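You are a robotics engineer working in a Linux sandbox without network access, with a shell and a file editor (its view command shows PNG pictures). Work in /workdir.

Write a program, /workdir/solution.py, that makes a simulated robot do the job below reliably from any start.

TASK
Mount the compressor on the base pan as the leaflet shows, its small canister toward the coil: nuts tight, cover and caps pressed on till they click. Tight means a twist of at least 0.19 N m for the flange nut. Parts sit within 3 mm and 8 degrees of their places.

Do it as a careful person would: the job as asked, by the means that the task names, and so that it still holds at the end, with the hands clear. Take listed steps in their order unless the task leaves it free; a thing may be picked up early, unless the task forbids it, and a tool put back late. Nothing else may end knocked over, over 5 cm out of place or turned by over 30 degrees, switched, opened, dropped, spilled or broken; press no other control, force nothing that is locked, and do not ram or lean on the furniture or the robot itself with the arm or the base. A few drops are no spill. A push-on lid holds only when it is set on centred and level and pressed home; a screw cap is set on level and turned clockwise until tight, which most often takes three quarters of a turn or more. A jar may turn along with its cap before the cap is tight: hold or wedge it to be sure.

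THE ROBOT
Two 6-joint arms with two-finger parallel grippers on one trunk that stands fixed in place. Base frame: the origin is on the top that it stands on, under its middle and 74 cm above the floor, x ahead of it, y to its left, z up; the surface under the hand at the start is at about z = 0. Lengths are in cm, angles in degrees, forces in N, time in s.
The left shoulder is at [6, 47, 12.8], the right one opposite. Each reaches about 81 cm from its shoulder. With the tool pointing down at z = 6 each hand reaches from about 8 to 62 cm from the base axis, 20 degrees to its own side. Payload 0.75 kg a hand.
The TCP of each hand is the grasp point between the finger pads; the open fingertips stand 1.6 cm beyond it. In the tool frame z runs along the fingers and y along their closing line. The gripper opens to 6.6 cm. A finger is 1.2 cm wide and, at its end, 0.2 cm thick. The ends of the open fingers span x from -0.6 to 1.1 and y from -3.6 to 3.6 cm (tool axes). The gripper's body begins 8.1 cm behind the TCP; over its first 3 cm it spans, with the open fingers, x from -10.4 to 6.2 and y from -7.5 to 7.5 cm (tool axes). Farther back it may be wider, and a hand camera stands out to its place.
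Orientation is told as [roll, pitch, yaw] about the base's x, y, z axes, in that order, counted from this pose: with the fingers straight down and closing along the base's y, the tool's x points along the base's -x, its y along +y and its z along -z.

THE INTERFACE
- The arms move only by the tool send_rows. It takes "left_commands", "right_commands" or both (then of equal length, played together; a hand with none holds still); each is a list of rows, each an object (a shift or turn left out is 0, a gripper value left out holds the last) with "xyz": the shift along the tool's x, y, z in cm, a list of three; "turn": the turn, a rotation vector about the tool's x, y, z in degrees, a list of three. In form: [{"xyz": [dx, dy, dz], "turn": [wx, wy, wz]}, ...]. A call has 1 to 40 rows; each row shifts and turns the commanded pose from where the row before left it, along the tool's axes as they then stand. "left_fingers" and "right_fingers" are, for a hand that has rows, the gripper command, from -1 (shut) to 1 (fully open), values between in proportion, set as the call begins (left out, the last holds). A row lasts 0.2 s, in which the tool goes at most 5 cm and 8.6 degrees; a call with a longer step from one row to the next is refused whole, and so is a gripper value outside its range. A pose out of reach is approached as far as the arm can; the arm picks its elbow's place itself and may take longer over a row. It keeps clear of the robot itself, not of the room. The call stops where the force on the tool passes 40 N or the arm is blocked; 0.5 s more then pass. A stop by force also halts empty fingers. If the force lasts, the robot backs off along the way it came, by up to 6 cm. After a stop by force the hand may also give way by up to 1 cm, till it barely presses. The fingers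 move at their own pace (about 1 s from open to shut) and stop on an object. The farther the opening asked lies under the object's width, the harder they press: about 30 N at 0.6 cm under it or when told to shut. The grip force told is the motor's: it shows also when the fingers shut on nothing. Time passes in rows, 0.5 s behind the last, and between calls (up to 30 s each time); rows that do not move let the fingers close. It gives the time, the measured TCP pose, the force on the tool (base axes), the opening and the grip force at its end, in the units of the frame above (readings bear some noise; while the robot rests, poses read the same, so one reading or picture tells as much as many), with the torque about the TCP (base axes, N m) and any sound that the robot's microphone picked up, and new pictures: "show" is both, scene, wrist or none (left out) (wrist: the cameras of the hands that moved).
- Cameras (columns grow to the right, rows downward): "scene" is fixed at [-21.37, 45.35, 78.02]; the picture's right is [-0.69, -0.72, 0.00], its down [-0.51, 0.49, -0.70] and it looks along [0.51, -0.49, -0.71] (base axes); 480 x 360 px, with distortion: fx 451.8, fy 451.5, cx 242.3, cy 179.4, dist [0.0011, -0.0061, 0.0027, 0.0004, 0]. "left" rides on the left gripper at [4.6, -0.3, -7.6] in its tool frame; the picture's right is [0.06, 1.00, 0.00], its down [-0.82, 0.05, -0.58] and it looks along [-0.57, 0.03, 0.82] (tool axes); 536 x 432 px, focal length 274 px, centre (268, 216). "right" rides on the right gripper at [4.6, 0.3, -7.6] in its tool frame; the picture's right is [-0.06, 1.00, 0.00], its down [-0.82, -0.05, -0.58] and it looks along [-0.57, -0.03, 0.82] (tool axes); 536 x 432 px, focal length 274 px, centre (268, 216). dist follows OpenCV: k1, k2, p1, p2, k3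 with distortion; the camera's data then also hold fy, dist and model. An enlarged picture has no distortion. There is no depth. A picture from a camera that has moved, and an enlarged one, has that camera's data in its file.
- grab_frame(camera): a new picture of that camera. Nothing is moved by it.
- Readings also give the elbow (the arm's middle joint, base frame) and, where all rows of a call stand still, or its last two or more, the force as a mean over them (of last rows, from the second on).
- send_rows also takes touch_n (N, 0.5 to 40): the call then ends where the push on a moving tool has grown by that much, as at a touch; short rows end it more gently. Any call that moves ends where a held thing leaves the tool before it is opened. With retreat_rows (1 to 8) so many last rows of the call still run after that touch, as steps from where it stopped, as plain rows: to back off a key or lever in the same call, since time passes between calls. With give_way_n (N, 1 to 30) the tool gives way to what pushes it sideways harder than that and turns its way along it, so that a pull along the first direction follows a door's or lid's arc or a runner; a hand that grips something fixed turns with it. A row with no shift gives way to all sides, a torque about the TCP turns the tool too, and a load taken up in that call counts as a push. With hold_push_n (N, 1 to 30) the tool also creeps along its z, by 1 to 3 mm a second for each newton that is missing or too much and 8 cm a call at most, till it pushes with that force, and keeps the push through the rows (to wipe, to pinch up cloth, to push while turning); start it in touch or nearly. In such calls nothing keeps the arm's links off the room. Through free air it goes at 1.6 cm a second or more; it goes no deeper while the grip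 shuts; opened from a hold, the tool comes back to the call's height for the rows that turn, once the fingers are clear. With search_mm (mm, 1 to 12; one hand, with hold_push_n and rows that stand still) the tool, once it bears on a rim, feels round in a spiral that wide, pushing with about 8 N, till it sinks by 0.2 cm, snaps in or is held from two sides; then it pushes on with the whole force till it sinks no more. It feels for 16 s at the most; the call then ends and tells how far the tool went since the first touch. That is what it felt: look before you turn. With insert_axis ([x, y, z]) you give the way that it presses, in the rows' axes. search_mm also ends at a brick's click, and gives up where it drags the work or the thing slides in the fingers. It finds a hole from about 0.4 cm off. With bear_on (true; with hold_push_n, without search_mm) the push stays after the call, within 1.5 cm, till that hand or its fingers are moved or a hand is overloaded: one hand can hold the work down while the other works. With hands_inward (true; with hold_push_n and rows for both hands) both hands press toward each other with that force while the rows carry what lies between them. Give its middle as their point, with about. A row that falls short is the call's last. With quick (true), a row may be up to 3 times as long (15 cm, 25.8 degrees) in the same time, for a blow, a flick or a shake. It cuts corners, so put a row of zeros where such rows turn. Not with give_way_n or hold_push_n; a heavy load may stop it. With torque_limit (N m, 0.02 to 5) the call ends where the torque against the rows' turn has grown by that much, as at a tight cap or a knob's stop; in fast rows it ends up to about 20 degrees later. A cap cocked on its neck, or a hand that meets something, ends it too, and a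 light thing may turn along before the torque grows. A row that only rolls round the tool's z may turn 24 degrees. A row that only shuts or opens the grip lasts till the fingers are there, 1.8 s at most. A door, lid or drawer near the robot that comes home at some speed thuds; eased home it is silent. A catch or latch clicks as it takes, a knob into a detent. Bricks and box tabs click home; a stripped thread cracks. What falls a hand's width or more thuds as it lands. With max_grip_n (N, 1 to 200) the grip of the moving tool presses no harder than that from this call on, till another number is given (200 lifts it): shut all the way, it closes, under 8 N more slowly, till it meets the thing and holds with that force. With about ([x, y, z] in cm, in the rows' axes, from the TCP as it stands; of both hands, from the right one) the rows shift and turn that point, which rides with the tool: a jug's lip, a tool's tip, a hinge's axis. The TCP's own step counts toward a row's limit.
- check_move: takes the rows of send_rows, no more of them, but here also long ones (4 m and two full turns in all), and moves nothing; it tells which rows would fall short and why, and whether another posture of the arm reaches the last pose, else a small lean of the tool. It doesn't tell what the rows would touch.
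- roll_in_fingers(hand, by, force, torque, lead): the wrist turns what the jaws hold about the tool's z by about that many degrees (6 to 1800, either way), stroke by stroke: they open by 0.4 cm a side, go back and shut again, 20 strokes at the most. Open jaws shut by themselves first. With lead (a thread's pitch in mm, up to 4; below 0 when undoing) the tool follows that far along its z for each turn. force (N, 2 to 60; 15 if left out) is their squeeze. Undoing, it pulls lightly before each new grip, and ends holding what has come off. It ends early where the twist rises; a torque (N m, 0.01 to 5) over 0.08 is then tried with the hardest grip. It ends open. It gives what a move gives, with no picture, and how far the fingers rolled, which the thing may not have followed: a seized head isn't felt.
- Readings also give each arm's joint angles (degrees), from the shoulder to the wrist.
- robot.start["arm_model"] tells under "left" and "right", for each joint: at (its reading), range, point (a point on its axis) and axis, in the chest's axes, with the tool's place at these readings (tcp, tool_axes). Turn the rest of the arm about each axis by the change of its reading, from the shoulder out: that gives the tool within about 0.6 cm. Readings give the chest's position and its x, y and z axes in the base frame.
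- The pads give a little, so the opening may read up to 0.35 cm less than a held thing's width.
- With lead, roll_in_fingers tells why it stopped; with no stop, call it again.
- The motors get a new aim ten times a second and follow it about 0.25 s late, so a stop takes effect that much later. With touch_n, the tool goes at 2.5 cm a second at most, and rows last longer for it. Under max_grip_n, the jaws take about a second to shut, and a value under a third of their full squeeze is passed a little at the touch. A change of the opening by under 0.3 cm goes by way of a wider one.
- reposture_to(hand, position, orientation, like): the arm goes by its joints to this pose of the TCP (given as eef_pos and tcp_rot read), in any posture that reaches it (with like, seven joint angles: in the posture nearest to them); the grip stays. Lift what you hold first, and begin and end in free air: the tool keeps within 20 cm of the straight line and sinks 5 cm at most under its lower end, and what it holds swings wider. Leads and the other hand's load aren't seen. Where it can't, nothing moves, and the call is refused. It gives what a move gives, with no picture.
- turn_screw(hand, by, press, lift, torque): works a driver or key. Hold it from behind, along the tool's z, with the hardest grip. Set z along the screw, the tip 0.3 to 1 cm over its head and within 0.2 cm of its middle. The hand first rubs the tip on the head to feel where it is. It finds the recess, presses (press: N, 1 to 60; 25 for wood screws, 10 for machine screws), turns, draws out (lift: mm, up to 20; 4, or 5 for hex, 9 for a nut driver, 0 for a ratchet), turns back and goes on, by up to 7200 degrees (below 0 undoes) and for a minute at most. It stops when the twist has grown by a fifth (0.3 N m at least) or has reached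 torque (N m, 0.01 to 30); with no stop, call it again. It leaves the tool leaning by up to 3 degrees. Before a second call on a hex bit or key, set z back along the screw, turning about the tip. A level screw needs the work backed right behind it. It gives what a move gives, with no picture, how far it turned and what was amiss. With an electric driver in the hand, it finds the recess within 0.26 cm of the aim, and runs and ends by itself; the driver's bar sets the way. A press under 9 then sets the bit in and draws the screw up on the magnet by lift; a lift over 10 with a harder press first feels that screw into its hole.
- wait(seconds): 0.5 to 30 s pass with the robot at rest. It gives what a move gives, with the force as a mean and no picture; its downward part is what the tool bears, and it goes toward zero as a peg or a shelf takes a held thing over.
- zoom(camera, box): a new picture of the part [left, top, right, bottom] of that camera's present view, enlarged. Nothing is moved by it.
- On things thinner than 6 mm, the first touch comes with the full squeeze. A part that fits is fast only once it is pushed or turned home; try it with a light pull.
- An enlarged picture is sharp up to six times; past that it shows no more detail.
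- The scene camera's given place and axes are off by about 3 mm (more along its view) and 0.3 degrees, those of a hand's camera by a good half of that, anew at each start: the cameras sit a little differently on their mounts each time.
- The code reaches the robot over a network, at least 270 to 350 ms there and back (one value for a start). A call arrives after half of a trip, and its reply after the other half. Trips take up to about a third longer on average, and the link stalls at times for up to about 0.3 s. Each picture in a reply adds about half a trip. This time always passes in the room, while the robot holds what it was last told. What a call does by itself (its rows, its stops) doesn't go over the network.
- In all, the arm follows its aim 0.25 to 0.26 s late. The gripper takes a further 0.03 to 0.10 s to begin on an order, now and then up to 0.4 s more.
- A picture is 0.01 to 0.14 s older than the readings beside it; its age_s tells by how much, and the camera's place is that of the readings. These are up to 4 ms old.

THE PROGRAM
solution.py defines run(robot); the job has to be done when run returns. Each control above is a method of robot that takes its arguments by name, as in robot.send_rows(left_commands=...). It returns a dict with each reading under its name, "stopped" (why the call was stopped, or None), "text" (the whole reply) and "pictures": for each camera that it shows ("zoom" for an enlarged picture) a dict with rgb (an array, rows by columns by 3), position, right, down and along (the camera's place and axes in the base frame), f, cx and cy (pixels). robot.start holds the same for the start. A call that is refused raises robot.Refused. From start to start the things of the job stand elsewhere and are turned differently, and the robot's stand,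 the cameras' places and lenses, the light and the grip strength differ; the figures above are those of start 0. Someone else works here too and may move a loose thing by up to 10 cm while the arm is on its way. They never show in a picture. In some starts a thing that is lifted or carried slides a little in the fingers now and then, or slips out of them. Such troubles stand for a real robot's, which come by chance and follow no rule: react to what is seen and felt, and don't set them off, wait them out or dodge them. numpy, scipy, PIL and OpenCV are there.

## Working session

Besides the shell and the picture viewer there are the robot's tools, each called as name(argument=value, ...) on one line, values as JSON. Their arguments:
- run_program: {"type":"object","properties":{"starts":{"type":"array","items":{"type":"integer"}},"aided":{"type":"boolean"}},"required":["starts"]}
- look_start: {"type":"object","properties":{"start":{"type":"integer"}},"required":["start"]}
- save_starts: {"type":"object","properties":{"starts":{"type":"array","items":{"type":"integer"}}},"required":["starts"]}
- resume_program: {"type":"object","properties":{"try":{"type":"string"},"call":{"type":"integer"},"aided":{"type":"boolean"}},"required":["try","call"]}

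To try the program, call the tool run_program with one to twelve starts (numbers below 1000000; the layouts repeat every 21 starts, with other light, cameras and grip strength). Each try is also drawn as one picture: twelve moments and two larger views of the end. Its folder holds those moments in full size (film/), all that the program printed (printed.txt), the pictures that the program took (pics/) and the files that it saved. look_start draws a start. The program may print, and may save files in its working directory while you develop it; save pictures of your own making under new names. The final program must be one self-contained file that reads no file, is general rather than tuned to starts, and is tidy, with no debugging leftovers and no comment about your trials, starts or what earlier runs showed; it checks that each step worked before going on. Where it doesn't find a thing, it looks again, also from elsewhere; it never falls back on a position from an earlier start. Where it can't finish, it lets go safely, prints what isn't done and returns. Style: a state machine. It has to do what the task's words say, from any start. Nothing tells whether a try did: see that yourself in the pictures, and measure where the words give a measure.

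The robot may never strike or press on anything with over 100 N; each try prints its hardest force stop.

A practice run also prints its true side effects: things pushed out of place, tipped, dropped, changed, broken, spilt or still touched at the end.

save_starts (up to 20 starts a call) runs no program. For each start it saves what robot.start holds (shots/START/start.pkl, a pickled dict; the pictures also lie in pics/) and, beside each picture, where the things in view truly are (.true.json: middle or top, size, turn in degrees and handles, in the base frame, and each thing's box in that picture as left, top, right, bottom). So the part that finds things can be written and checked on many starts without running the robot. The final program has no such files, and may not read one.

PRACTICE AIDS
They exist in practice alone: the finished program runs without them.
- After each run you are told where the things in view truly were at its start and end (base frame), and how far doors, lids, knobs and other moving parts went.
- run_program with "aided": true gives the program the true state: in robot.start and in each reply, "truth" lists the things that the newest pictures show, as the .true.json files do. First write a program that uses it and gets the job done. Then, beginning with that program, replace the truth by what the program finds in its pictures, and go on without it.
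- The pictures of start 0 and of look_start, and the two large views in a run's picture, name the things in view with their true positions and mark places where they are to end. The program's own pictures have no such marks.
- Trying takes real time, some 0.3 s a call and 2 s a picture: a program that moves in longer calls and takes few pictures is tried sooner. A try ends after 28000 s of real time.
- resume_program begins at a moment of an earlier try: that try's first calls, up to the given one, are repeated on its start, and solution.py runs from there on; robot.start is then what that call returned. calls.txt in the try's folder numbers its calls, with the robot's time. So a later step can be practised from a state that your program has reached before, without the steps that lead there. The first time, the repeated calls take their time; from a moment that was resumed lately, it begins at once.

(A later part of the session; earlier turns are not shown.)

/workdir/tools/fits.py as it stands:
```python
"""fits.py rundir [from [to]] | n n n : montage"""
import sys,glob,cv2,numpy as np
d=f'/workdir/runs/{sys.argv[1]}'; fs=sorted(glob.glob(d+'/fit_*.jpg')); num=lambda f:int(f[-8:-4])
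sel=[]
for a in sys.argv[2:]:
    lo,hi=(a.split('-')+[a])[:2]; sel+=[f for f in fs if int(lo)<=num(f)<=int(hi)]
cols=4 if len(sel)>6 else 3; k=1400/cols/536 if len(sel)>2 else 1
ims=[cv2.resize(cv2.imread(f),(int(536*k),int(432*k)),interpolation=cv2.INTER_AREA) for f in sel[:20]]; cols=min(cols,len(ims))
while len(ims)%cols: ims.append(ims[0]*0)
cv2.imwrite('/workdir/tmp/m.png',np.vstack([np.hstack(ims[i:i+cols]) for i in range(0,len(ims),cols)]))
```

```bash
cd /workdir && W=200 tools/lgu 060_start84 1335 1605 | grep -v "STATE \(rec\|choose\|appr\|carry\)" | cut -c1-118
```

```text
[1337] lower 4 miss [0.03 -0.04 0.03] lead [-0.35 0.11 0.63 -0.01 -0.26 -0.18]
[1339] lower 2 miss [0.03 -0.01 -0.05] lead [-0.26 0.35 0.97 -0.08 -0.58 -0.23]
[1339] STATE release overload protector left w1.36
[1340] push [0. 0. 0.] at [26.62 1.54 11.91] F [-3.1, 7.2, -2.7] lead [-0.03 -0. 0.04 0.05 -0.24 -0.03]
[1342] STATE check overload protector left w2.85
[1344] fit landmark q0.89 s0.92 at[27.3 0.59 2.3 ] yaw1.1 tilt0.1 
[1346] fit overload protector q1.00 s0.67 at[26.67 1.46 12.02] yaw106.1 tilt0.3 
[1350] fit terminal cover q0.84 s1.00 at[15.85 5.72 -0.02] yaw-175.3 tilt0.0 
[1350] STATE grasp terminal cover left w6.55 cost0.5 stroke0.0 lean-0 to seat8
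[1354] fit terminal cover q0.94 s1.00 at[15.88 5.72 0.04] yaw-175.4 tilt0.3 
[1361] lower 6 miss [0. -0.11 0.01] lead [0.27 0.89 0.45 0.03 -0.08 0.41]
[1364] fit terminal cover q0.79 s1.00 at[15.84 5.87 0.06] yaw-175.2 tilt2.8 
[1367] fit terminal cover q0.84 s1.00 at[15.88 5.74 2.45] yaw-175.2 tilt1.7 
[1368] STATE align terminal cover left w4.75
[1370] fit landmark q0.75 s0.65 at[27.32 0.48 2.27] yaw1.2 tilt0.2 
[1372] fit terminal cover q0.88 s1.00 at[29.1 0.46 14.58] yaw1.0 tilt0.7 
[1372] STATE insert terminal cover left w4.75
[1381] lower 8 miss [-0.88 -0.35 -0.07] lead [-1.13 -0.08 0.73 -0.42 -0.44 -0.21]
[1384] lower 3 miss [-0.84 -0.35 -0.88] lead [-0.61 -0.21 0.72 0.18 -0.24 -0.24]
[1384] PRINT terminal cover, insert: the part does not go onto its seat
[1388] fit terminal cover q0.90 s1.00 at[26.87 0.53 15.04] yaw2.5 tilt1.6 
[1389] STATE align terminal cover left w4.75
[1391] fit landmark q0.56 s0.57 at[26.25 0.47 2.31] yaw-1.6 tilt2.3 
[1393] fit terminal cover q0.81 s1.00 at[21.22 -0.22 14.87] yaw179.3 tilt1.8 
[1396] fit landmark q0.66 s0.58 at[26.2 0.47 2.33] yaw-1.5 tilt2.1 
[1398] fit terminal cover q0.90 s1.00 at[21.17 -0.2 14.95] yaw178.1 tilt3.0 
[1398] STATE insert terminal cover left w4.75
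[1402] lower 3 miss [0.04 0.02 0.17] lead [0.44 -0.34 0.37 -0.07 0.04 0.44]
[1405] lower 3 miss [-0. -0.05 0.05] lead [0.23 -0.14 0.28 0.02 -0.06 0.24]
[1410] lower 5 miss [0.04 0.08 -0.37] lead [0.33 0.31 1.63 0.07 -1.02 0.36]
[1410] STATE press terminal cover left w4.75
[1411] push [-0. -0. -8.] at [25.22 0.32 11.82] F [-3.1, 7.7, 7.6] lead [0.04 1.49 1.47 -0.27 -0.3 -0.03]
[1412] push [-0. -0. -12.] at [25.22 0.32 11.82] F [-2.3, 1.5, 14.0] lead [0.03 2.06 1.54 -0.37 0.05 -0.03]
[1413] push [-0. -0. -16.] at [25.2 0.33 11.77] F [2.6, -4.6, 18.9] lead [0.01 2.4 1.94 -0.4 -0.04 0.06]
[1414] push [-0. -0. -20.] at [25.19 0.34 11.72] F [-1.9, 1.8, 19.1] lead [-0.03 2.92 2.09 -0.44 0.12 0.03]
[1414] PRINT terminal cover, press: the part does not click
[1418] fit terminal cover q0.90 s1.00 at[25.37 0.07 15.02] yaw177.7 tilt5.8 
[1419] STATE align terminal cover left w4.75
[1421] fit landmark q0.90 s0.66 at[25.94 0.3 2.29] yaw1.1 tilt0.1 
[1423] fit terminal cover q0.89 s1.00 at[29.34 0.54 15.12] yaw1.4 tilt1.2 
[1423] STATE insert terminal cover left w4.75
[1429] lower 5 miss [-1.61 -0.56 -0.06] lead [-0.75 -0.07 0.7 -0.44 -0.23 -0.12]
[1432] lower 3 miss [-1.6 -0.56 -0.87] lead [-0.58 -0.23 0.78 -0.17 -0.26 -0.36]
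[1432] PRINT terminal cover, insert: the part does not go onto its seat
[1436] fit terminal cover q0.89 s1.00 at[26.77 0.79 14.49] yaw3.2 tilt1.2 
[1438] STATE align terminal cover left w4.75
[1440] fit terminal cover q0.88 s1.00 at[50.45 45.21 1.01] yaw-92.1 tilt1.3 
[1443] fit terminal cover q0.89 s1.00 at[50.49 44.86 1.05] yaw-90.0 tilt0.3 
[1443] STATE park terminal cover left w4.75
[1449] lower 6 miss [0.12 1.08 -0.58] lead [0.5 0.73 1.03 0.05 -0.88 0.37]
[1456] fit terminal cover q0.73 s1.00 at[50.7 45.84 -0.18] yaw89.8 tilt0.2 
[1456] STATE grasp terminal cover left w6.57 cost0.8 stroke0.0 lean-10 to seat8
[1460] fit terminal cover q0.72 s1.00 at[50.76 45.91 0.01] yaw89.7 tilt0.4 
[1467] lower 6 miss [0.03 0.04 0. ] lead [-0.16 0.72 0.43 -0.05 -0.46 0.47]
[1470] fit terminal cover q0.86 s1.00 at[50.72 45.8 -0.08] yaw89.6 tilt4.3 
[1473] fit terminal cover q0.86 s1.00 at[50.94 45.86 2.58] yaw89.8 tilt2.9 
[1475] STATE align terminal cover left w4.8
[1477] fit landmark q0.80 s0.58 at[25.82 0.24 2.24] yaw0.9 tilt1.2 
[1479] fit terminal cover q0.88 s1.00 at[27.88 1.57 14.55] yaw-179.0 tilt1.0 
[1479] STATE insert terminal cover left w4.8
[1486] lower 6 miss [-1.4 -0.45 -0.05] lead [-1.11 -0.65 1.05 -0.23 -0.07 -0.45]
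[1489] lower 3 miss [-1.36 -0.44 -0.85] lead [-0.48 -0.03 0.49 -0.14 0.01 -0.22]
[1489] PRINT terminal cover, insert: the part does not go onto its seat
[1493] fit terminal cover q0.90 s1.00 at[24.06 0.08 15.56] yaw-178.9 tilt2.9 
[1494] STATE align terminal cover left w4.8
[1496] fit landmark q0.31 s0.61 at[27.26 0.18 2.74] yaw1.4 tilt0.5 
[1499] fit landmark q0.30 s0.71 at[26.97 0.41 2.93] yaw1.3 tilt1.8 
[1502] fit landmark q0.48 s0.60 at[26.23 -0.59 3.13] yaw2.4 tilt6.6 
[1504] fit terminal cover q0.89 s1.00 at[24.19 0.38 15.91] yaw-28.9 tilt0.3 
[1507] fit landmark q0.74 s0.49 at[25.02 -0.15 2.3 ] yaw1.3 tilt0.5 
[1509] fit terminal cover q0.80 s1.00 at[24.25 0.45 15.94] yaw2.6 tilt6.9 
[1512] fit landmark q0.59 s0.55 at[25.71 0.02 2.41] yaw1.2 tilt4.7 
[1514] fit terminal cover q0.89 s1.00 at[24.33 0.38 15.89] yaw1.5 tilt2.6 
[1517] fit landmark q0.57 s0.51 at[25.52 -0.03 2.6 ] yaw1.1 tilt2.8 
[1519] fit terminal cover q0.85 s1.00 at[24.18 0.32 15.96] yaw0.8 tilt3.8 
[1519] STATE insert terminal cover left w4.8
[1523] lower 3 miss [-0.08 -0.04 -0.03] lead [0.18 0.47 0.65 0.13 -0.1 0.67]
[1528] lower 5 miss [0.04 -0. 0.19] lead [-0.21 0.15 0.69 0.13 -0.22 -0.13]
[1532] lower 4 miss [0.13 -0.02 -0.05] lead [0.32 0.27 0.83 0.12 -0.52 0.57]
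[1532] STATE press terminal cover left w4.8
[1533] push [-0. -0. -8.] at [24.28 -0.23 11.62] F [-0.8, 3.0, 10.8] lead [-0.05 1.9 0.7 0.08 0.33 -0.05]
[1534] push [-0. -0. -12.] at [24.29 -0.23 11.61] F [2.9, -6.0, 19.2] lead [-0.05 2.1 1.46 0.02 -0.11 -0. ]
[1535] push [-0. -0. -16.] at [24.31 -0.22 11.56] F [1.7, -2.7, 19.6] lead [-0.17 2.57 1.63 0.24 -0.04 -0.02]
[1536] !! ['heard: snap']
[1536] push [-0. -0. -20.] at [24.48 -0.22 11.41] F [1.8, -1.8, 21.3] lead [-0.19 3.09 1.61 -0.07 0.41 -0.07]
[1536] STATE release terminal cover left w4.8
[1537] push [-0. -0. -2.] at [24.49 -0.22 11.4 ] F [-0.2, 0.6, 3.3] lead [-0.03 1.27 0.13 0.01 0.49 -0.14]
[1539] STATE check terminal cover left w6.27
[1545] fit blue cap q0.93 s1.00 at[23.65 33.45 -0.05] yaw-0.0 tilt0.1 
[1545] STATE grasp blue cap left w6.61 cost0.7 stroke0.0 lean10 to seat9
[1549] fit blue cap q0.96 s1.00 at[23.65 33.41 -0.01] yaw0.0 tilt0.1 
[1555] lower 5 miss [-0.01 -0.07 0.05] lead [-0.03 0.52 0.44 0.16 -0.24 0.07]
[1558] fit blue cap q0.94 s1.00 at[23.65 33.49 -0.01] yaw0.1 tilt0.1 
[1561] fit blue cap q0.93 s1.00 at[23.75 33.44 2.5 ] yaw0.5 tilt0.3 
[1563] STATE align blue cap left w1.52
[1565] fit landmark q0.33 s0.64 at[27.41 0.25 2.8 ] yaw-0.1 tilt7.0 
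[1568] fit landmark q0.34 s0.59 at[27.55 0.4 2.58] yaw0.4 tilt7.1 
[1571] fit landmark q0.31 s0.57 at[25.86 0.29 2.86] yaw0.7 tilt5.5 
[1574] fit landmark q0.38 s0.34 at[25.9 0.22 2.55] yaw5.7 tilt2.7 
[1578] fit compressor q0.55 s0.60 at[24.99 -0.16 2.37] yaw2.2 tilt0.6 
[1578] PRINT blue cap, align: the seat is not where it was seen
[1582] fit blue cap q0.89 s1.00 at[27.71 4.33 21.57] yaw77.1 tilt8.3 
[1583] STATE align blue cap left w1.5
[1585] fit landmark q0.82 s0.65 at[25.36 -0.14 2.22] yaw1.5 tilt1.7 
[1587] fit blue cap q0.93 s1.00 at[26.11 0.08 16.49] yaw-42.6 tilt0.3 
[1590] fit landmark q0.83 s0.62 at[25.35 -0.13 2.19] yaw1.5 tilt1.6 
[1592] fit blue cap q0.96 s1.00 at[26.19 0.06 16.72] yaw-43.6 tilt1.7 
[1592] STATE insert blue cap left w1.5
[1598] lower 5 miss [0.02 0.02 0.05] lead [0.32 -0.53 1. -0.02 -0.38 0.22]
[1602] lower 4 miss [-0.01 -0.03 0.08] lead [0.3 -0.53 0.18 -0.07 0.16 0.15]
```

```bash
cd /workdir && grep -n -A12 "^def skin" src/a_geometry.py; W=200 tools/lgu 060_start81 236 545 | grep -v "STATE \(rec\|choose\|carry\)" | cut -c1-100 | awk 'NR<14 || NR>50'; python3 tools/fits.py 060_start81 255-259 276-280 405-412 528-532
```

```text
132:def skin(corners, spacing):
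133-    """Points all over the surface of a convex body."""
134-    count = int(2 * np.ptp(corners, axis=0).max() / spacing) + 1
135-    shares = np.array([(i, j, count - i - j) for i in range(count + 1) for j in range(count + 1 - i)]) / count
136-    points = (shares @ corners[ConvexHull(corners).simplices]).reshape(-1, 3)
137-    return np.r_[corners, points[np.unique(np.rint(points / spacing), axis=0, return_index=True)[1]]]
138-
139-
140-class Solid:
141-    """A convex body, given by its corners."""
142-
143-    def __init__(self, corners):
144-        hull = ConvexHull(corners)
[239] fit compressor q0.86 s0.98 at[28.44 11.44 0. ] yaw-162.6 tilt0.2 
[248] lower 8 miss [-0.06 0.11 0.03] lead [0.23 0.9 -0.12 0.28 0.35 -0.25]
[251] fit compressor q0.83 s0.77 at[28.41 11.45 0.02] yaw-162.6 tilt0.5 
[254] fit compressor q0.84 s0.76 at[28.08 11.13 1.31] yaw-162.6 tilt1.2 
[256] STATE align compressor right w5.53
[258] fit landmark q0.80 s0.22 at[30.4 -10.94 0. ] yaw-0.8 tilt0.2 
[261] fit landmark q0.72 s0.25 at[30.36 -10.92 -0.01] yaw-0.7 tilt0.2 
[264] fit landmark q0.76 s0.25 at[30.42 -10.94 0.06] yaw-0.8 tilt0.1 
[267] fit landmark q0.83 s0.15 at[30.38 -10.95 0.02] yaw-0.8 tilt0.2 
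[271] fit base pan q0.97 s0.36 at[30.3 -11.01 0.08] yaw-0.4 tilt0.3 
[271] PRINT compressor, align: the seat is not where it was seen
[275] fit compressor q0.77 s0.77 at[29.82 -11.82 15.94] yaw23.1 tilt27.4 
[276] STATE align compressor right w5.53
[381] STATE align compressor right w5.51
[383] fit landmark q0.67 s0.38 at[30.44 -10.99 0.21] yaw-0.0 tilt0.3 
[385] fit compressor q0.46 s0.71 at[31.7 -10.67 4.23] yaw3.2 tilt4.2 
[388] fit landmark q0.80 s0.25 at[30.56 -10.97 0.15] yaw-0.0 tilt0.3 
[390] fit compressor q0.74 s0.71 at[32.27 -10.17 4.64] yaw0.7 tilt5.3 
[393] fit landmark q0.83 s0.17 at[30.98 -10.84 0.21] yaw1.7 tilt1.5 
[396] fit landmark q0.46 s0.37 at[30.74 -10.91 0.26] yaw4.3 tilt1.6 
[400] fit base pan q0.96 s0.37 at[31.16 -10.83 0.06] yaw-0.6 tilt0.3 
[400] PRINT compressor, align: the seat is not where it was seen
[404] fit compressor q0.82 s0.72 at[29.12 -13.59 15.35] yaw44.7 tilt10.8 
[405] STATE align compressor right w5.5
[407] fit landmark q0.76 s0.32 at[31.15 -10.67 0.11] yaw0.9 tilt0.3 
[409] fit compressor q0.81 s0.72 at[29.35 -8.23 4.83] yaw-0.7 tilt0.6 
[412] fit landmark q0.64 s0.36 at[31.14 -10.69 0.14] yaw0.8 tilt0.3 
[414] fit compressor q0.80 s0.72 at[29.32 -8.22 4.8 ] yaw0.8 tilt0.3 
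[414] STATE insert compressor right w5.5
[419] lower 4 miss [-0.03 -0.04 -0.01] lead [0.37 0.07 0.66 -0.07 -0.27 0.19]
[423] lower 4 miss [-0.02 -0.07 -0.58] lead [0.12 0.77 0.87 0.02 -0.44 -0.17]
[423] PRINT compressor, insert: the part does not go onto its seat
[427] fit compressor q0.80 s0.71 at[29.28 -10.64 6. ] yaw0.4 tilt0.6 
[428] STATE align compressor right w5.5
[430] fit landmark q0.71 s0.25 at[31.2 -10.63 0.15] yaw0.7 tilt0.3 
[432] fit compressor q0.79 s0.72 at[29.01 -13.37 4.64] yaw1.0 tilt0.6 
[432] STATE insert compressor right w5.5
[437] lower 4 miss [-0.04 -0.04 0.06] lead [-0.36 0.18 0.26 0.04 0.09 -0.25]
[441] lower 4 miss [-0.08 -0.06 -0.6 ] lead [0.03 0.82 1.07 0.03 -0.64 -0.22]
[441] PRINT compressor, insert: the part does not go onto its seat
[445] fit compressor q0.79 s0.72 at[29.28 -10.59 6.2 ] yaw1.0 tilt0.8 
[447] STATE align compressor right w5.5
[449] fit compressor q0.81 s0.72 at[50.58 -53.16 0.94] yaw-150.2 tilt0.7 
[449] STATE park compressor right w5.5
[454] lower 5 miss [-0. -0.15 -0.66] lead [-0.03 1.34 0.93 -0.02 -0.41 0.09]
[457] STATE approach compressor right w6.61 cost0.1 stroke0.0 lean-0 to seat3
[460] fit compressor q0.76 s0.95 at[50.86 -52.75 0.03] yaw-149.8 tilt0.1 
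[460] STATE grasp compressor right w6.61 cost0.1 stroke0.0 lean-0 to seat3
[464] fit compressor q0.75 s0.90 at[50.89 -52.77 0.01] yaw-149.8 tilt0.2 
[473] lower 8 miss [0. 0.02 -0.03] lead [0.13 0.49 0.69 -0.08 -0.23 0.36]
[476] fit compressor q0.66 s0.75 at[50.86 -52.78 -0.03] yaw-150.0 tilt0.4 
[479] fit compressor q0.68 s0.76 at[50.62 -52.71 1.64] yaw-150.1 tilt1.1 
[481] STATE align compressor right w5.54
[483] fit landmark q0.79 s0.25 at[31.39 -10.81 0.15] yaw0.4 tilt0.3 
[485] fit compressor q0.60 s0.76 at[30.63 -12.4 4.45] yaw-3.4 tilt1.8 
[488] fit landmark q0.79 s0.25 at[31.37 -10.77 0.16] yaw0.4 tilt0.2 
[490] fit compressor q0.64 s0.79 at[30.54 -12.34 4.52] yaw-0.3 tilt1.2 
[490] STATE insert compressor right w5.54
[498] lower 7 miss [-0.01 -0.1 -0.03] lead [-0.35 0.82 1.24 -0.11 -1.17 -0.16]
[501] lower 3 miss [-0.15 -0.23 -0.76] lead [-0.29 1.43 0.79 -0.07 -0.13 0.08]
[501] PRINT compressor, insert: the part does not go onto its seat
[505] fit compressor q0.63 s0.78 at[29.55 -10.74 5.91] yaw0.3 tilt1.1 
[506] STATE align compressor right w5.53
[508] fit landmark q0.79 s0.52 at[31.22 -10.81 0.28] yaw-0.8 tilt0.2 
[510] fit compressor q0.62 s0.78 at[32.46 -10.55 5.05] yaw0.6 tilt0.9 
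[513] fit landmark q0.75 s0.51 at[31.25 -10.78 0.26] yaw-0.7 tilt0.2 
[515] fit compressor q0.62 s0.78 at[32.47 -10.44 5. ] yaw-0.9 tilt0.5 
[515] STATE insert compressor right w5.53
[520] lower 4 miss [0.01 0.04 0.15] lead [0.39 -0.24 0.47 -0.15 0.02 0.24]
[524] lower 4 miss [-0. -0.04 0.16] lead [-0.42 0.29 0.5 -0.01 -0.04 -0.01]
[530] lower 6 miss [-0.08 -0.02 -0.1 ] lead [-0.18 1.26 1.3 -0.07 -1.37 0.12]
[530] STATE release compressor right w5.53
[531] push [0. 0. 0.] at [29.35 -10.67 2.34] F [-1.1, -2.2, -11.0] lead [-0.01 0. 0.05 0.04 -0.15 0.
[533] STATE check compressor right w6.6
[535] fit compressor q0.68 s0.88 at[29.21 -10.83 2.36] yaw-1.3 tilt0.1 
[535] STATE approach flange nut right w6.6 cost2.7 stroke0.0 lean20 to seat4
[541] fit flange nut q0.58 s1.00 at[43.53 -42.06 -0.03] yaw43.5 tilt0.1 
[541] STATE approach flange nut right w6.6 cost2.6 stroke0.0 lean20 to seat4
```

View /workdir/tmp/m.png

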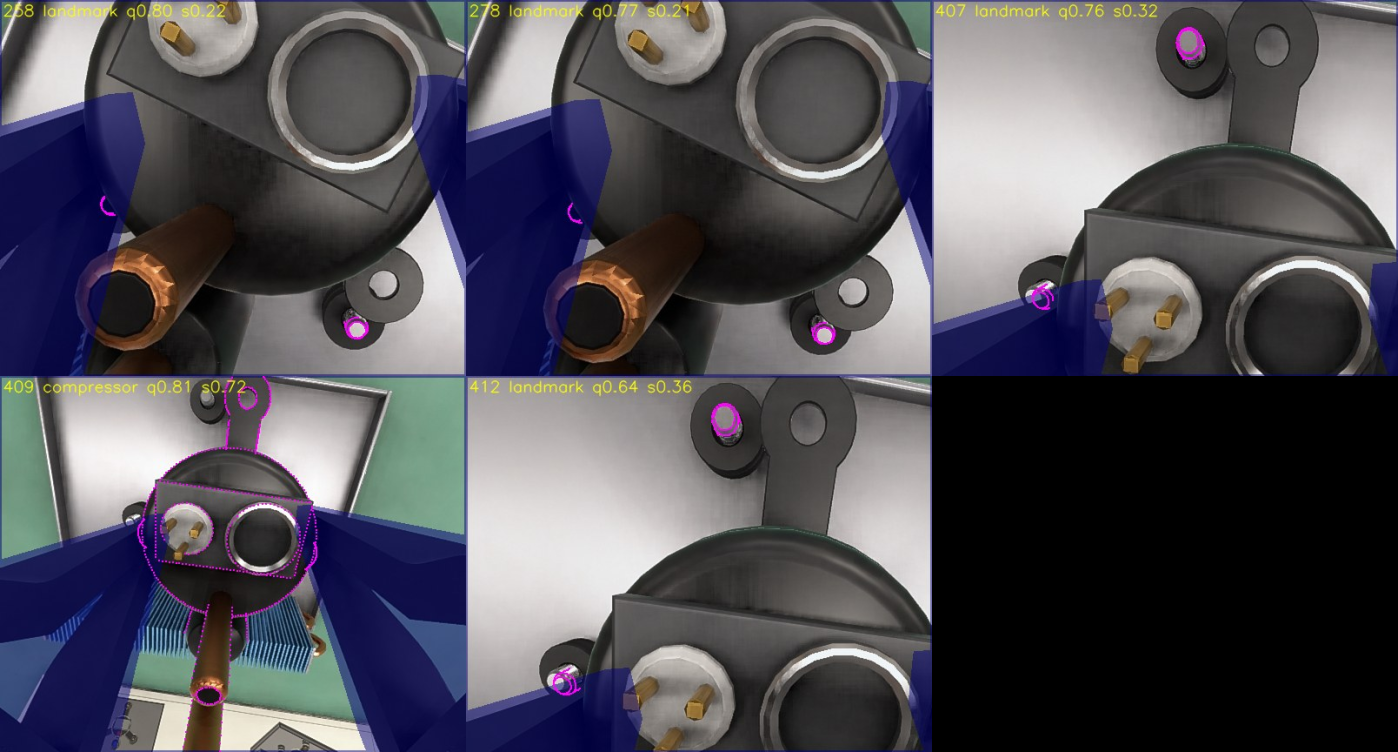

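```bash
cd /workdir && cat src/b_fit.py
```

```text
# ---------------------------------------------------------------- fitting shapes to pictures

class Shape:
    """The edges by which a thing shows in a picture, and the solids that it is made of."""

    def __init__(self, spacing=0.1):
        self.spacing = spacing
        self.points = self.tangents = self.facings = np.zeros((0, 3))
        self.barrels, self.solids = [], []

    def add(self, points, tangents, facings=0.0):
        self.points, self.tangents = np.r_[self.points, points], np.r_[self.tangents, tangents]
        self.facings = np.r_[self.facings, facings * np.ones_like(points)]
        return self

    def ring(self, radius, z, x=0.0, y=0.0, side=0):
        """A level circle; with a side of 1 or -1 only its near or its far half shows."""
        outward = circle(1.0, count=max(16, int(2 * np.pi * radius / self.spacing)))
        return self.add(radius * outward + (x, y, z), np.cross(UP, outward), side * outward)

    def line(self, start, end, count=0):
        start, way = np.array(start, float), np.subtract(end, start)
        length = np.linalg.norm(way)
        count = count or max(3, int(length / self.spacing))
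        return self.add(start + np.outer((np.arange(count) + 1) / (count + 1), way), np.tile(way / length, (count, 1)))

    def loop(self, corners):
        for start, end in zip(corners, np.roll(corners, 1, axis=0)):
            self.line(start, end)
        return self

    def barrel(self, radius, z0, z1, x=0.0, y=0.0):
        """An upright cylinder that shows by its two sides."""
        self.barrels.append((radius, z0, z1, x, y))
        return self.solid(cylinder(radius, z0, z1, x, y))

    def solid(self, corners):
        self.solids.append(Solid(corners))
        return self

    def edges(self, eye):
        """The points and tangents of the edges that are seen from a place."""
        facing = (self.facings * (eye - self.points)).sum(axis=1) >= 0
        points, tangents = [self.points[facing]], [self.tangents[facing]]
        for radius, z0, z1, x, y in self.barrels:
            heights = np.linspace(z0, z1, max(3, int((z1 - z0) / self.spacing / 2)) + 2)[1:-1]
            distance = apart(eye, (x, y))
            for side in (-1, 1) if distance > radius + 0.12 * abs(eye[2] - z1) else ():
                angle = np.arctan2(eye[1] - y, eye[0] - x) + side * np.arccos(radius / distance)
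                points.append([x + radius * np.cos(angle), y + radius * np.sin(angle), 0] + np.outer(heights, UP))
                tangents.append(np.tile(UP, (len(heights), 1)))
        points, tangents = np.concatenate(points), np.concatenate(tangents)
        seen = np.ones(len(points), bool)
        for solid in self.solids:
            seen &= ~solid.hides(points, eye)
        return points[seen], tangents[seen]


class TurnedShape:
    """A shape at a pose in another frame."""

    def __init__(self, shape, pose):
        self.shape, self.pose, self.spacing = shape, pose, shape.spacing
        self.points, self.solids = apply(pose, shape.points), [solid.at(pose) for solid in shape.solids]

    def edges(self, eye):
        points, tangents = self.shape.edges(apply(inverse(self.pose), eye))
        return apply(self.pose, points), tangents @ self.pose[:3, :3].T


@dataclass
class Stance:
    """How an arm stood when its camera took a picture."""
    arm: "Arm"
    joints: np.ndarray
    load: float

    @property
    def camera(self):
        return self.arm.true_frames(self.joints, self.load)[-1] @ self.arm.mount


class View(Stance):
    """A picture of a hand's camera, with what is known to stand in front of things in it."""

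    def __init__(self, picture, arm):
        super().__init__(arm, arm.joints, arm.load)
        self.stance = Stance(arm, self.joints, self.load)
        self.rgb = np.asarray(picture["rgb"], np.float32)
        self.smooth = cv2.GaussianBlur(self.rgb, (0, 0), 0.8)
        self.f, self.centre = picture["f"], np.array([picture["cx"], picture["cy"]]) - 0.5
        self.clear = np.zeros(self.rgb.shape[:2], np.uint8)
        self.clear[2:-2, 2:-2] = 1
        self.blockers = []

    def project(self, points):
        return self.centre + self.f * points[..., :2] / np.maximum(points[..., 2:], 0.3)

    def on_level(self, pixels, z):
        """Where the rays of some pixels come down to a height."""
        flat, camera = (np.asarray(pixels, float) - self.centre) / self.f, self.camera
        rays = np.concatenate([flat, np.ones_like(flat[..., :1])], axis=-1) @ camera[:3, :3].T
        return camera[:3, 3] + rays * (z - camera[2, 3]) / np.minimum(rays[..., 2:], -1e-3)

    def hide(self, corners):
        """Masks a convex body, given by its corners in the camera's frame."""
        ahead, behind = corners[corners[:, 2] > 0.5], corners[corners[:, 2] <= 0.5][:, None]
        if len(ahead):
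            cut = ahead + (behind - ahead) * (0.5 - ahead[:, 2:]) / (behind - ahead)[..., 2:]
            pixels = self.project(np.r_[ahead, cut.reshape(-1, 3)])
            cv2.fillConvexPoly(self.clear, cv2.convexHull(pixels.round().astype(np.int32)), 0)

    @staticmethod
    def at(image, pixels):
        index = np.rint(pixels).astype(int)
        return image[index[..., 1].clip(0, image.shape[0] - 1), index[..., 0].clip(0, image.shape[1] - 1)]

    def trace(self, shape, pose):
        """A shape's edges at a pose in the camera's frame: points, pixels and normals."""
        points, tangents = shape.edges(inverse(pose)[:3, 3])
        points, tangents = apply(pose, points), tangents @ pose[:3, :3].T
        seen = points[:, 2] > 1
        for solid in self.blockers:
            seen &= ~solid.hides(points, np.zeros(3), 0.06)
        pixels = self.project(points[seen])
        along = self.project(points[seen] + 0.01 * tangents[seen]) - pixels
        return points[seen], pixels, along[:, ::-1] * (1, -1) / (np.linalg.norm(along, axis=1, keepdims=True) + 1e-12)

    def edge_maps(self, cell):
        """How much each pixel looks like an edge, for each of twelve directions."""
        blur = max(0.8, cell / 2)
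        image = cv2.GaussianBlur(self.rgb, (0, 0), blur)
        gx, gy = (cv2.Sobel(image, cv2.CV_32F, *axis) * (blur + 0.5) / 8 for axis in ((1, 0), (0, 1)))
        xx, xy, yy = ((a * b).sum(axis=2) for a, b in ((gx, gx), (gx, gy), (gy, gy)))
        maps = []
        for angle in np.arange(12) * np.pi / 12:
            c, s = np.float32(np.cos(angle)), np.float32(np.sin(angle))
            share = (c * c * xx + 2 * c * s * xy + s * s * yy) / (xx + yy + 1e-3)
            maps.append(np.where(self.clear, share ** 4 * (xx + yy) / (xx + yy + 60), np.float32(0.25)))
        return np.array(maps)

    def variants(self, shape, pose, steps, cell):
        """Those of some nudges of a pose that differ in more than their place in the picture."""
        marks = shape.points[::1 + len(shape.points) // 20]
        ray, poses, looks = apply(pose, marks).mean(axis=0), [], np.full((1, len(marks), 2), np.inf)
        for step in steps:
            variant = nudge(pose, step)
            middle = apply(variant, marks).mean(axis=0)
            variant = frame(ray * (middle @ ray) / (ray @ ray) - middle) @ variant
            look = self.project(apply(variant, marks))
            if np.square(looks - look).mean(axis=(1, 2)).min() > cell ** 2:
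                poses, looks = poses + [variant], np.r_[looks, [look]]
        return poses

    def search(self, shape, guesses, covariance, keep):
        """Slides variants of each guess across the picture; gives the best matches, each with its guess."""
        steps = np.random.default_rng(0).multivariate_normal(np.zeros(6), 1.5 * covariance, 20 + 400 // len(guesses))
        steps[0] = 0
        scatter = self.project(np.array([apply(nudge(guesses[0], step), shape.points.mean(axis=0)) for step in steps]))
        span = np.clip(2.5 * scatter.std(axis=0).max(), 3, 150)
        cell = max(1.0, span / 18)
        ticks = np.arange(-np.ceil(span / cell), np.ceil(span / cell) + 1) * cell
        offsets = np.stack(np.meshgrid(ticks, ticks), axis=-1).reshape(-1, 2)
        maps, found = self.edge_maps(cell), []
        for guess in guesses:
            for pose in self.variants(shape, guess, steps, cell):
                points, pixels, normals = self.trace(shape, pose)
                if len(points) < 8:
                    continue
                some = slice(None, None, 1 + len(points) // 150)
                layer = np.rint(np.arctan2(normals[some, 1], normals[some, 0]) * 12 / np.pi).astype(int) % 12
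                index = np.rint(pixels[some] + offsets[:, None]).astype(int)
                scores = maps[layer, index[..., 1].clip(0, maps.shape[1] - 1), index[..., 0].clip(0, maps.shape[2] - 1)]
                scores = scores.mean(axis=1) - 0.03 * (offsets ** 2).sum(axis=1) / span ** 2
                slide = shift(*offsets[scores.argmax()] * points[:, 2].mean() / self.f)
                found.append((scores.max(), slide @ pose, guess))
        return [match[1:] for match in sorted(found, key=lambda match: -match[0])[:keep]]

    def nearest_edges(self, pixels, normals, reach):
        """How far along its normal each pixel lies from an edge, and how clear that edge is."""
        steps = np.arange(-reach - 2, reach + 3)
        along = normals[:, ::-1] * (1, -1)
        profile = 0
        for side in (-1.5, 0, 1.5):
            grid = (pixels + side * along)[:, None] + steps[:, None] * normals[:, None]
            profile = profile + cv2.remap(self.smooth, grid.astype(np.float32), None, cv2.INTER_LINEAR,
                                          borderMode=cv2.BORDER_REPLICATE) / 3
        slope = np.linalg.norm(profile[:, 2:] - profile[:, :-2], axis=2) / 2
        before, here, after = slope[:, :-2], slope[:, 1:-1], slope[:, 2:]
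        merit = (here >= before) * (here > after) * np.sqrt(here) * np.exp(-(steps[2:-2] / reach) ** 2)
        best = np.arange(len(pixels)), merit.argmax(axis=1)
        bend = np.minimum(before[best] - 2 * here[best] + after[best], -1e-6)
        offsets = steps[2:-2][best[1]] + np.clip((before[best] - after[best]) / (2 * bend), -0.5, 0.5)
        return offsets, (merit[best] > 0) * here[best] ** 2 / (here[best] ** 2 + 9)

    def refine(self, shape, pose, guess, covariance):
        """Draws a pose onto the picture's edges, while its covariance holds it to the guess."""
        firmness = np.linalg.inv(covariance)
        scale = self.f / max(apply(pose, shape.points.mean(axis=0))[2], 3)
        noise = max(0.5, 0.009 * scale)
        for width in (10, 7, 5, 4, 3, 3, 3):
            points, pixels, normals = self.trace(shape, pose)
            shown = self.at(self.clear, pixels) > 0
            if shown.sum() < 8:
                return Fit(self.stance, pose, guess)
            points, pixels, normals = points[shown], pixels[shown], normals[shown]
            offsets, clarity = self.nearest_edges(pixels, normals, int(np.ceil(width * noise)))
            pull = np.c_[normals, -(normals * points[:, :2]).sum(axis=1) / points[:, 2]] * self.f / points[:, 2:]
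            slopes = np.c_[pull, np.radians(np.cross(points - pose[:3, 3], pull))]
            worth = min(1.0, 30 / len(points), shape.spacing * scale / 3) / noise ** 2
            strain, step = firmness @ gap(pose, guess), np.zeros(6)
            for _ in range(5):
                weights = worth * clarity / (1 + ((offsets - slopes @ step) / (0.35 * width * noise)) ** 2) ** 2
                normal, right = slopes.T @ (weights[:, None] * slopes), slopes.T @ (weights * offsets)
                step = np.linalg.solve(normal + firmness, right + strain)
            pose = nudge(pose, step)
        quality = np.mean(clarity * (np.abs(offsets - slopes @ step) < 2 * noise))
        shown = len(points) / max(len(points), len(shape.edges(inverse(pose)[:3, 3])[0]))
        return Fit(self.stance, pose, guess, quality, shown, len(points) * shape.spacing, normal, right - normal @ step)

    def fit(self, shape, guesses, covariance, keep=4):
        """The best fit of a shape near any of some poses in the camera's frame."""
        fits = [self.refine(shape, *match, covariance) for match in self.search(shape, guesses, covariance, keep)]
        best = max(fits, key=Fit.merit, default=Fit(self.stance, guesses[0], guesses[0]))
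        beside = [self.refine(shape, frame(step) @ best.pose, best.guess, covariance) for step in circle(0.07, count=5)]
        return best.or_better(max(beside, key=Fit.merit), 0.04)


@dataclass
class Fit:
    """A shape's pose in a camera's frame, with the normal equations that the edges give for it."""
    stance: Stance
    pose: np.ndarray
    guess: np.ndarray
    quality: float = 0.0
    shown: float = 0.0
    length: float = 0.0
    normal: np.ndarray = None
    right: np.ndarray = None

    def merit(self):
        return self.quality * np.sqrt(self.shown)

    def shows(self, kind):
        return self.quality > kind.least_quality and self.shown > 0.25

    def or_better(self, other, lead):
        return other if other.quality > self.quality + lead else self
```

```bash
cd /workdir && W=200 tools/lgu 060_start88 1335 1452 | grep -v "STATE \(rec\|choose\|appr\|carry\|grasp\)" | cut -c1-100; python3 tools/fits.py 060_start88 1386-1393 1406-1409 1444-1447
```

```text
[1335] fit terminal cover q0.93 s1.00 at[18.38 -4.7 14.73] yaw-1.9 tilt0.1 
[1335] STATE insert terminal cover left w4.78
[1340] lower 4 miss [0.06 -0.03 0.14] lead [-0.05 -0.47 0.46 -0.02 -0.03 -0.16]
[1343] lower 3 miss [0.06 -0. -0.03] lead [0.35 -0.58 0.53 -0.07 -0.11 0.04]
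[1349] !! ['heard: snap']
[1349] lower 6 miss [-0.1 0. -0.03] lead [-0.27 -0.22 0.98 -0.12 -0.44 -0.19]
[1349] STATE press terminal cover left w4.78
[1350] push [-0. -0. -8.] at [22.57 -5.05 11.37] F [0.4, -8.5, 14.8] lead [0.08 1.95 0.79 -0.64 0.64
[1350] STATE release terminal cover left w4.78
[1351] push [-0. -0. -2.] at [22.56 -5.04 11.37] F [-2.1, 3.2, 2.4] lead [0.05 1.01 0.69 -0.26 -0.03
[1353] STATE check terminal cover left w6.27
[1358] fit blue cap q0.99 s1.00 at[22.87 17.75 0.01] yaw-0.0 tilt0.2 
[1362] fit blue cap q0.99 s1.00 at[22.91 17.75 0. ] yaw0.0 tilt0.2 
[1368] lower 5 miss [-0.01 0.08 0.01] lead [-0.06 0.38 0.95 0.07 -0.64 -0.17]
[1371] fit blue cap q0.96 s1.00 at[22.87 17.75 -0.03] yaw-0.1 tilt0.3 
[1374] fit blue cap q0.96 s1.00 at[22.86 17.6 2.44] yaw0.2 tilt0.4 
[1375] STATE align blue cap left w1.53
[1377] fit landmark q1.00 s0.15 at[23.21 -5.06 2.56] yaw-0.8 tilt0.3 
[1380] fit landmark q0.78 s0.35 at[23.29 -5.09 2. ] yaw-0.4 tilt0.4 
[1382] fit blue cap q0.98 s1.00 at[25.93 -5.17 18.14] yaw-106.0 tilt0.2 
[1385] fit landmark q0.64 s0.17 at[23.25 -5.08 2.12] yaw-0.4 tilt0.5 
[1388] fit landmark q0.73 s0.29 at[23.27 -5.09 2.08] yaw-0.3 tilt0.4 
[1390] fit blue cap q0.97 s1.00 at[25.74 -5.48 19.64] yaw-105.7 tilt0.7 
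[1393] fit landmark q0.69 s0.17 at[23.22 -5.07 2.16] yaw-0.3 tilt0.5 
[1396] fit landmark q0.67 s0.22 at[23.26 -5.09 2.11] yaw-0.3 tilt0.5 
[1400] fit compressor q0.67 s0.45 at[23.01 -4.94 2.24] yaw0.4 tilt0.1 
[1400] PRINT blue cap, align: the seat is not where it was seen
[1404] fit blue cap q0.95 s1.00 at[23.75 -1.68 22.39] yaw47.2 tilt22.2 
[1405] STATE align blue cap left w1.53
[1407] fit landmark q1.00 s0.15 at[23.21 -5.07 2.59] yaw0.1 tilt0.4 
[1410] fit landmark q0.85 s0.37 at[23.37 -5.03 2.01] yaw-0.1 tilt1.1 
[1412] fit blue cap q0.98 s1.00 at[25.73 -5.09 18.15] yaw-105.1 tilt0.2 
[1415] fit landmark q0.64 s0.17 at[23.35 -5. 2.16] yaw-0.1 tilt1.1 
[1418] fit landmark q0.78 s0.30 at[23.31 -5.03 2.12] yaw0.0 tilt1.1 
[1420] fit blue cap q0.97 s1.00 at[25.6 -5.5 19.7] yaw-105.2 tilt1.5 
[1423] fit landmark q0.65 s0.17 at[23.35 -5. 2.16] yaw0.0 tilt1.1 
[1426] fit landmark q0.75 s0.27 at[23.32 -4.99 2.23] yaw-0.0 tilt1.0 
[1428] fit blue cap q0.97 s1.00 at[25.4 -5.64 21.22] yaw-104.7 tilt0.6 
[1431] fit landmark q0.69 s0.19 at[23.31 -4.97 2.25] yaw0.1 tilt1.1 
[1434] fit landmark q0.70 s0.20 at[23.33 -5.01 2.2 ] yaw0.0 tilt1.1 
[1438] fit compressor q0.66 s0.43 at[23.04 -4.89 2.27] yaw0.6 tilt0.1 
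[1438] PRINT blue cap, align: the seat is not where it was seen
[1442] fit blue cap q0.98 s1.00 at[23.62 -1.73 21.65] yaw47.5 tilt21.3 
[1443] STATE align blue cap left w1.53
[1445] fit landmark q1.00 s0.17 at[23.06 -4.94 2.64] yaw-0.6 tilt0.6 
[1448] fit landmark q0.86 s0.36 at[23.02 -5.02 2.63] yaw-0.5 tilt0.6 
[1450] fit blue cap q0.99 s1.00 at[25.64 -5.05 18.73] yaw-104.8 tilt0.4 
```

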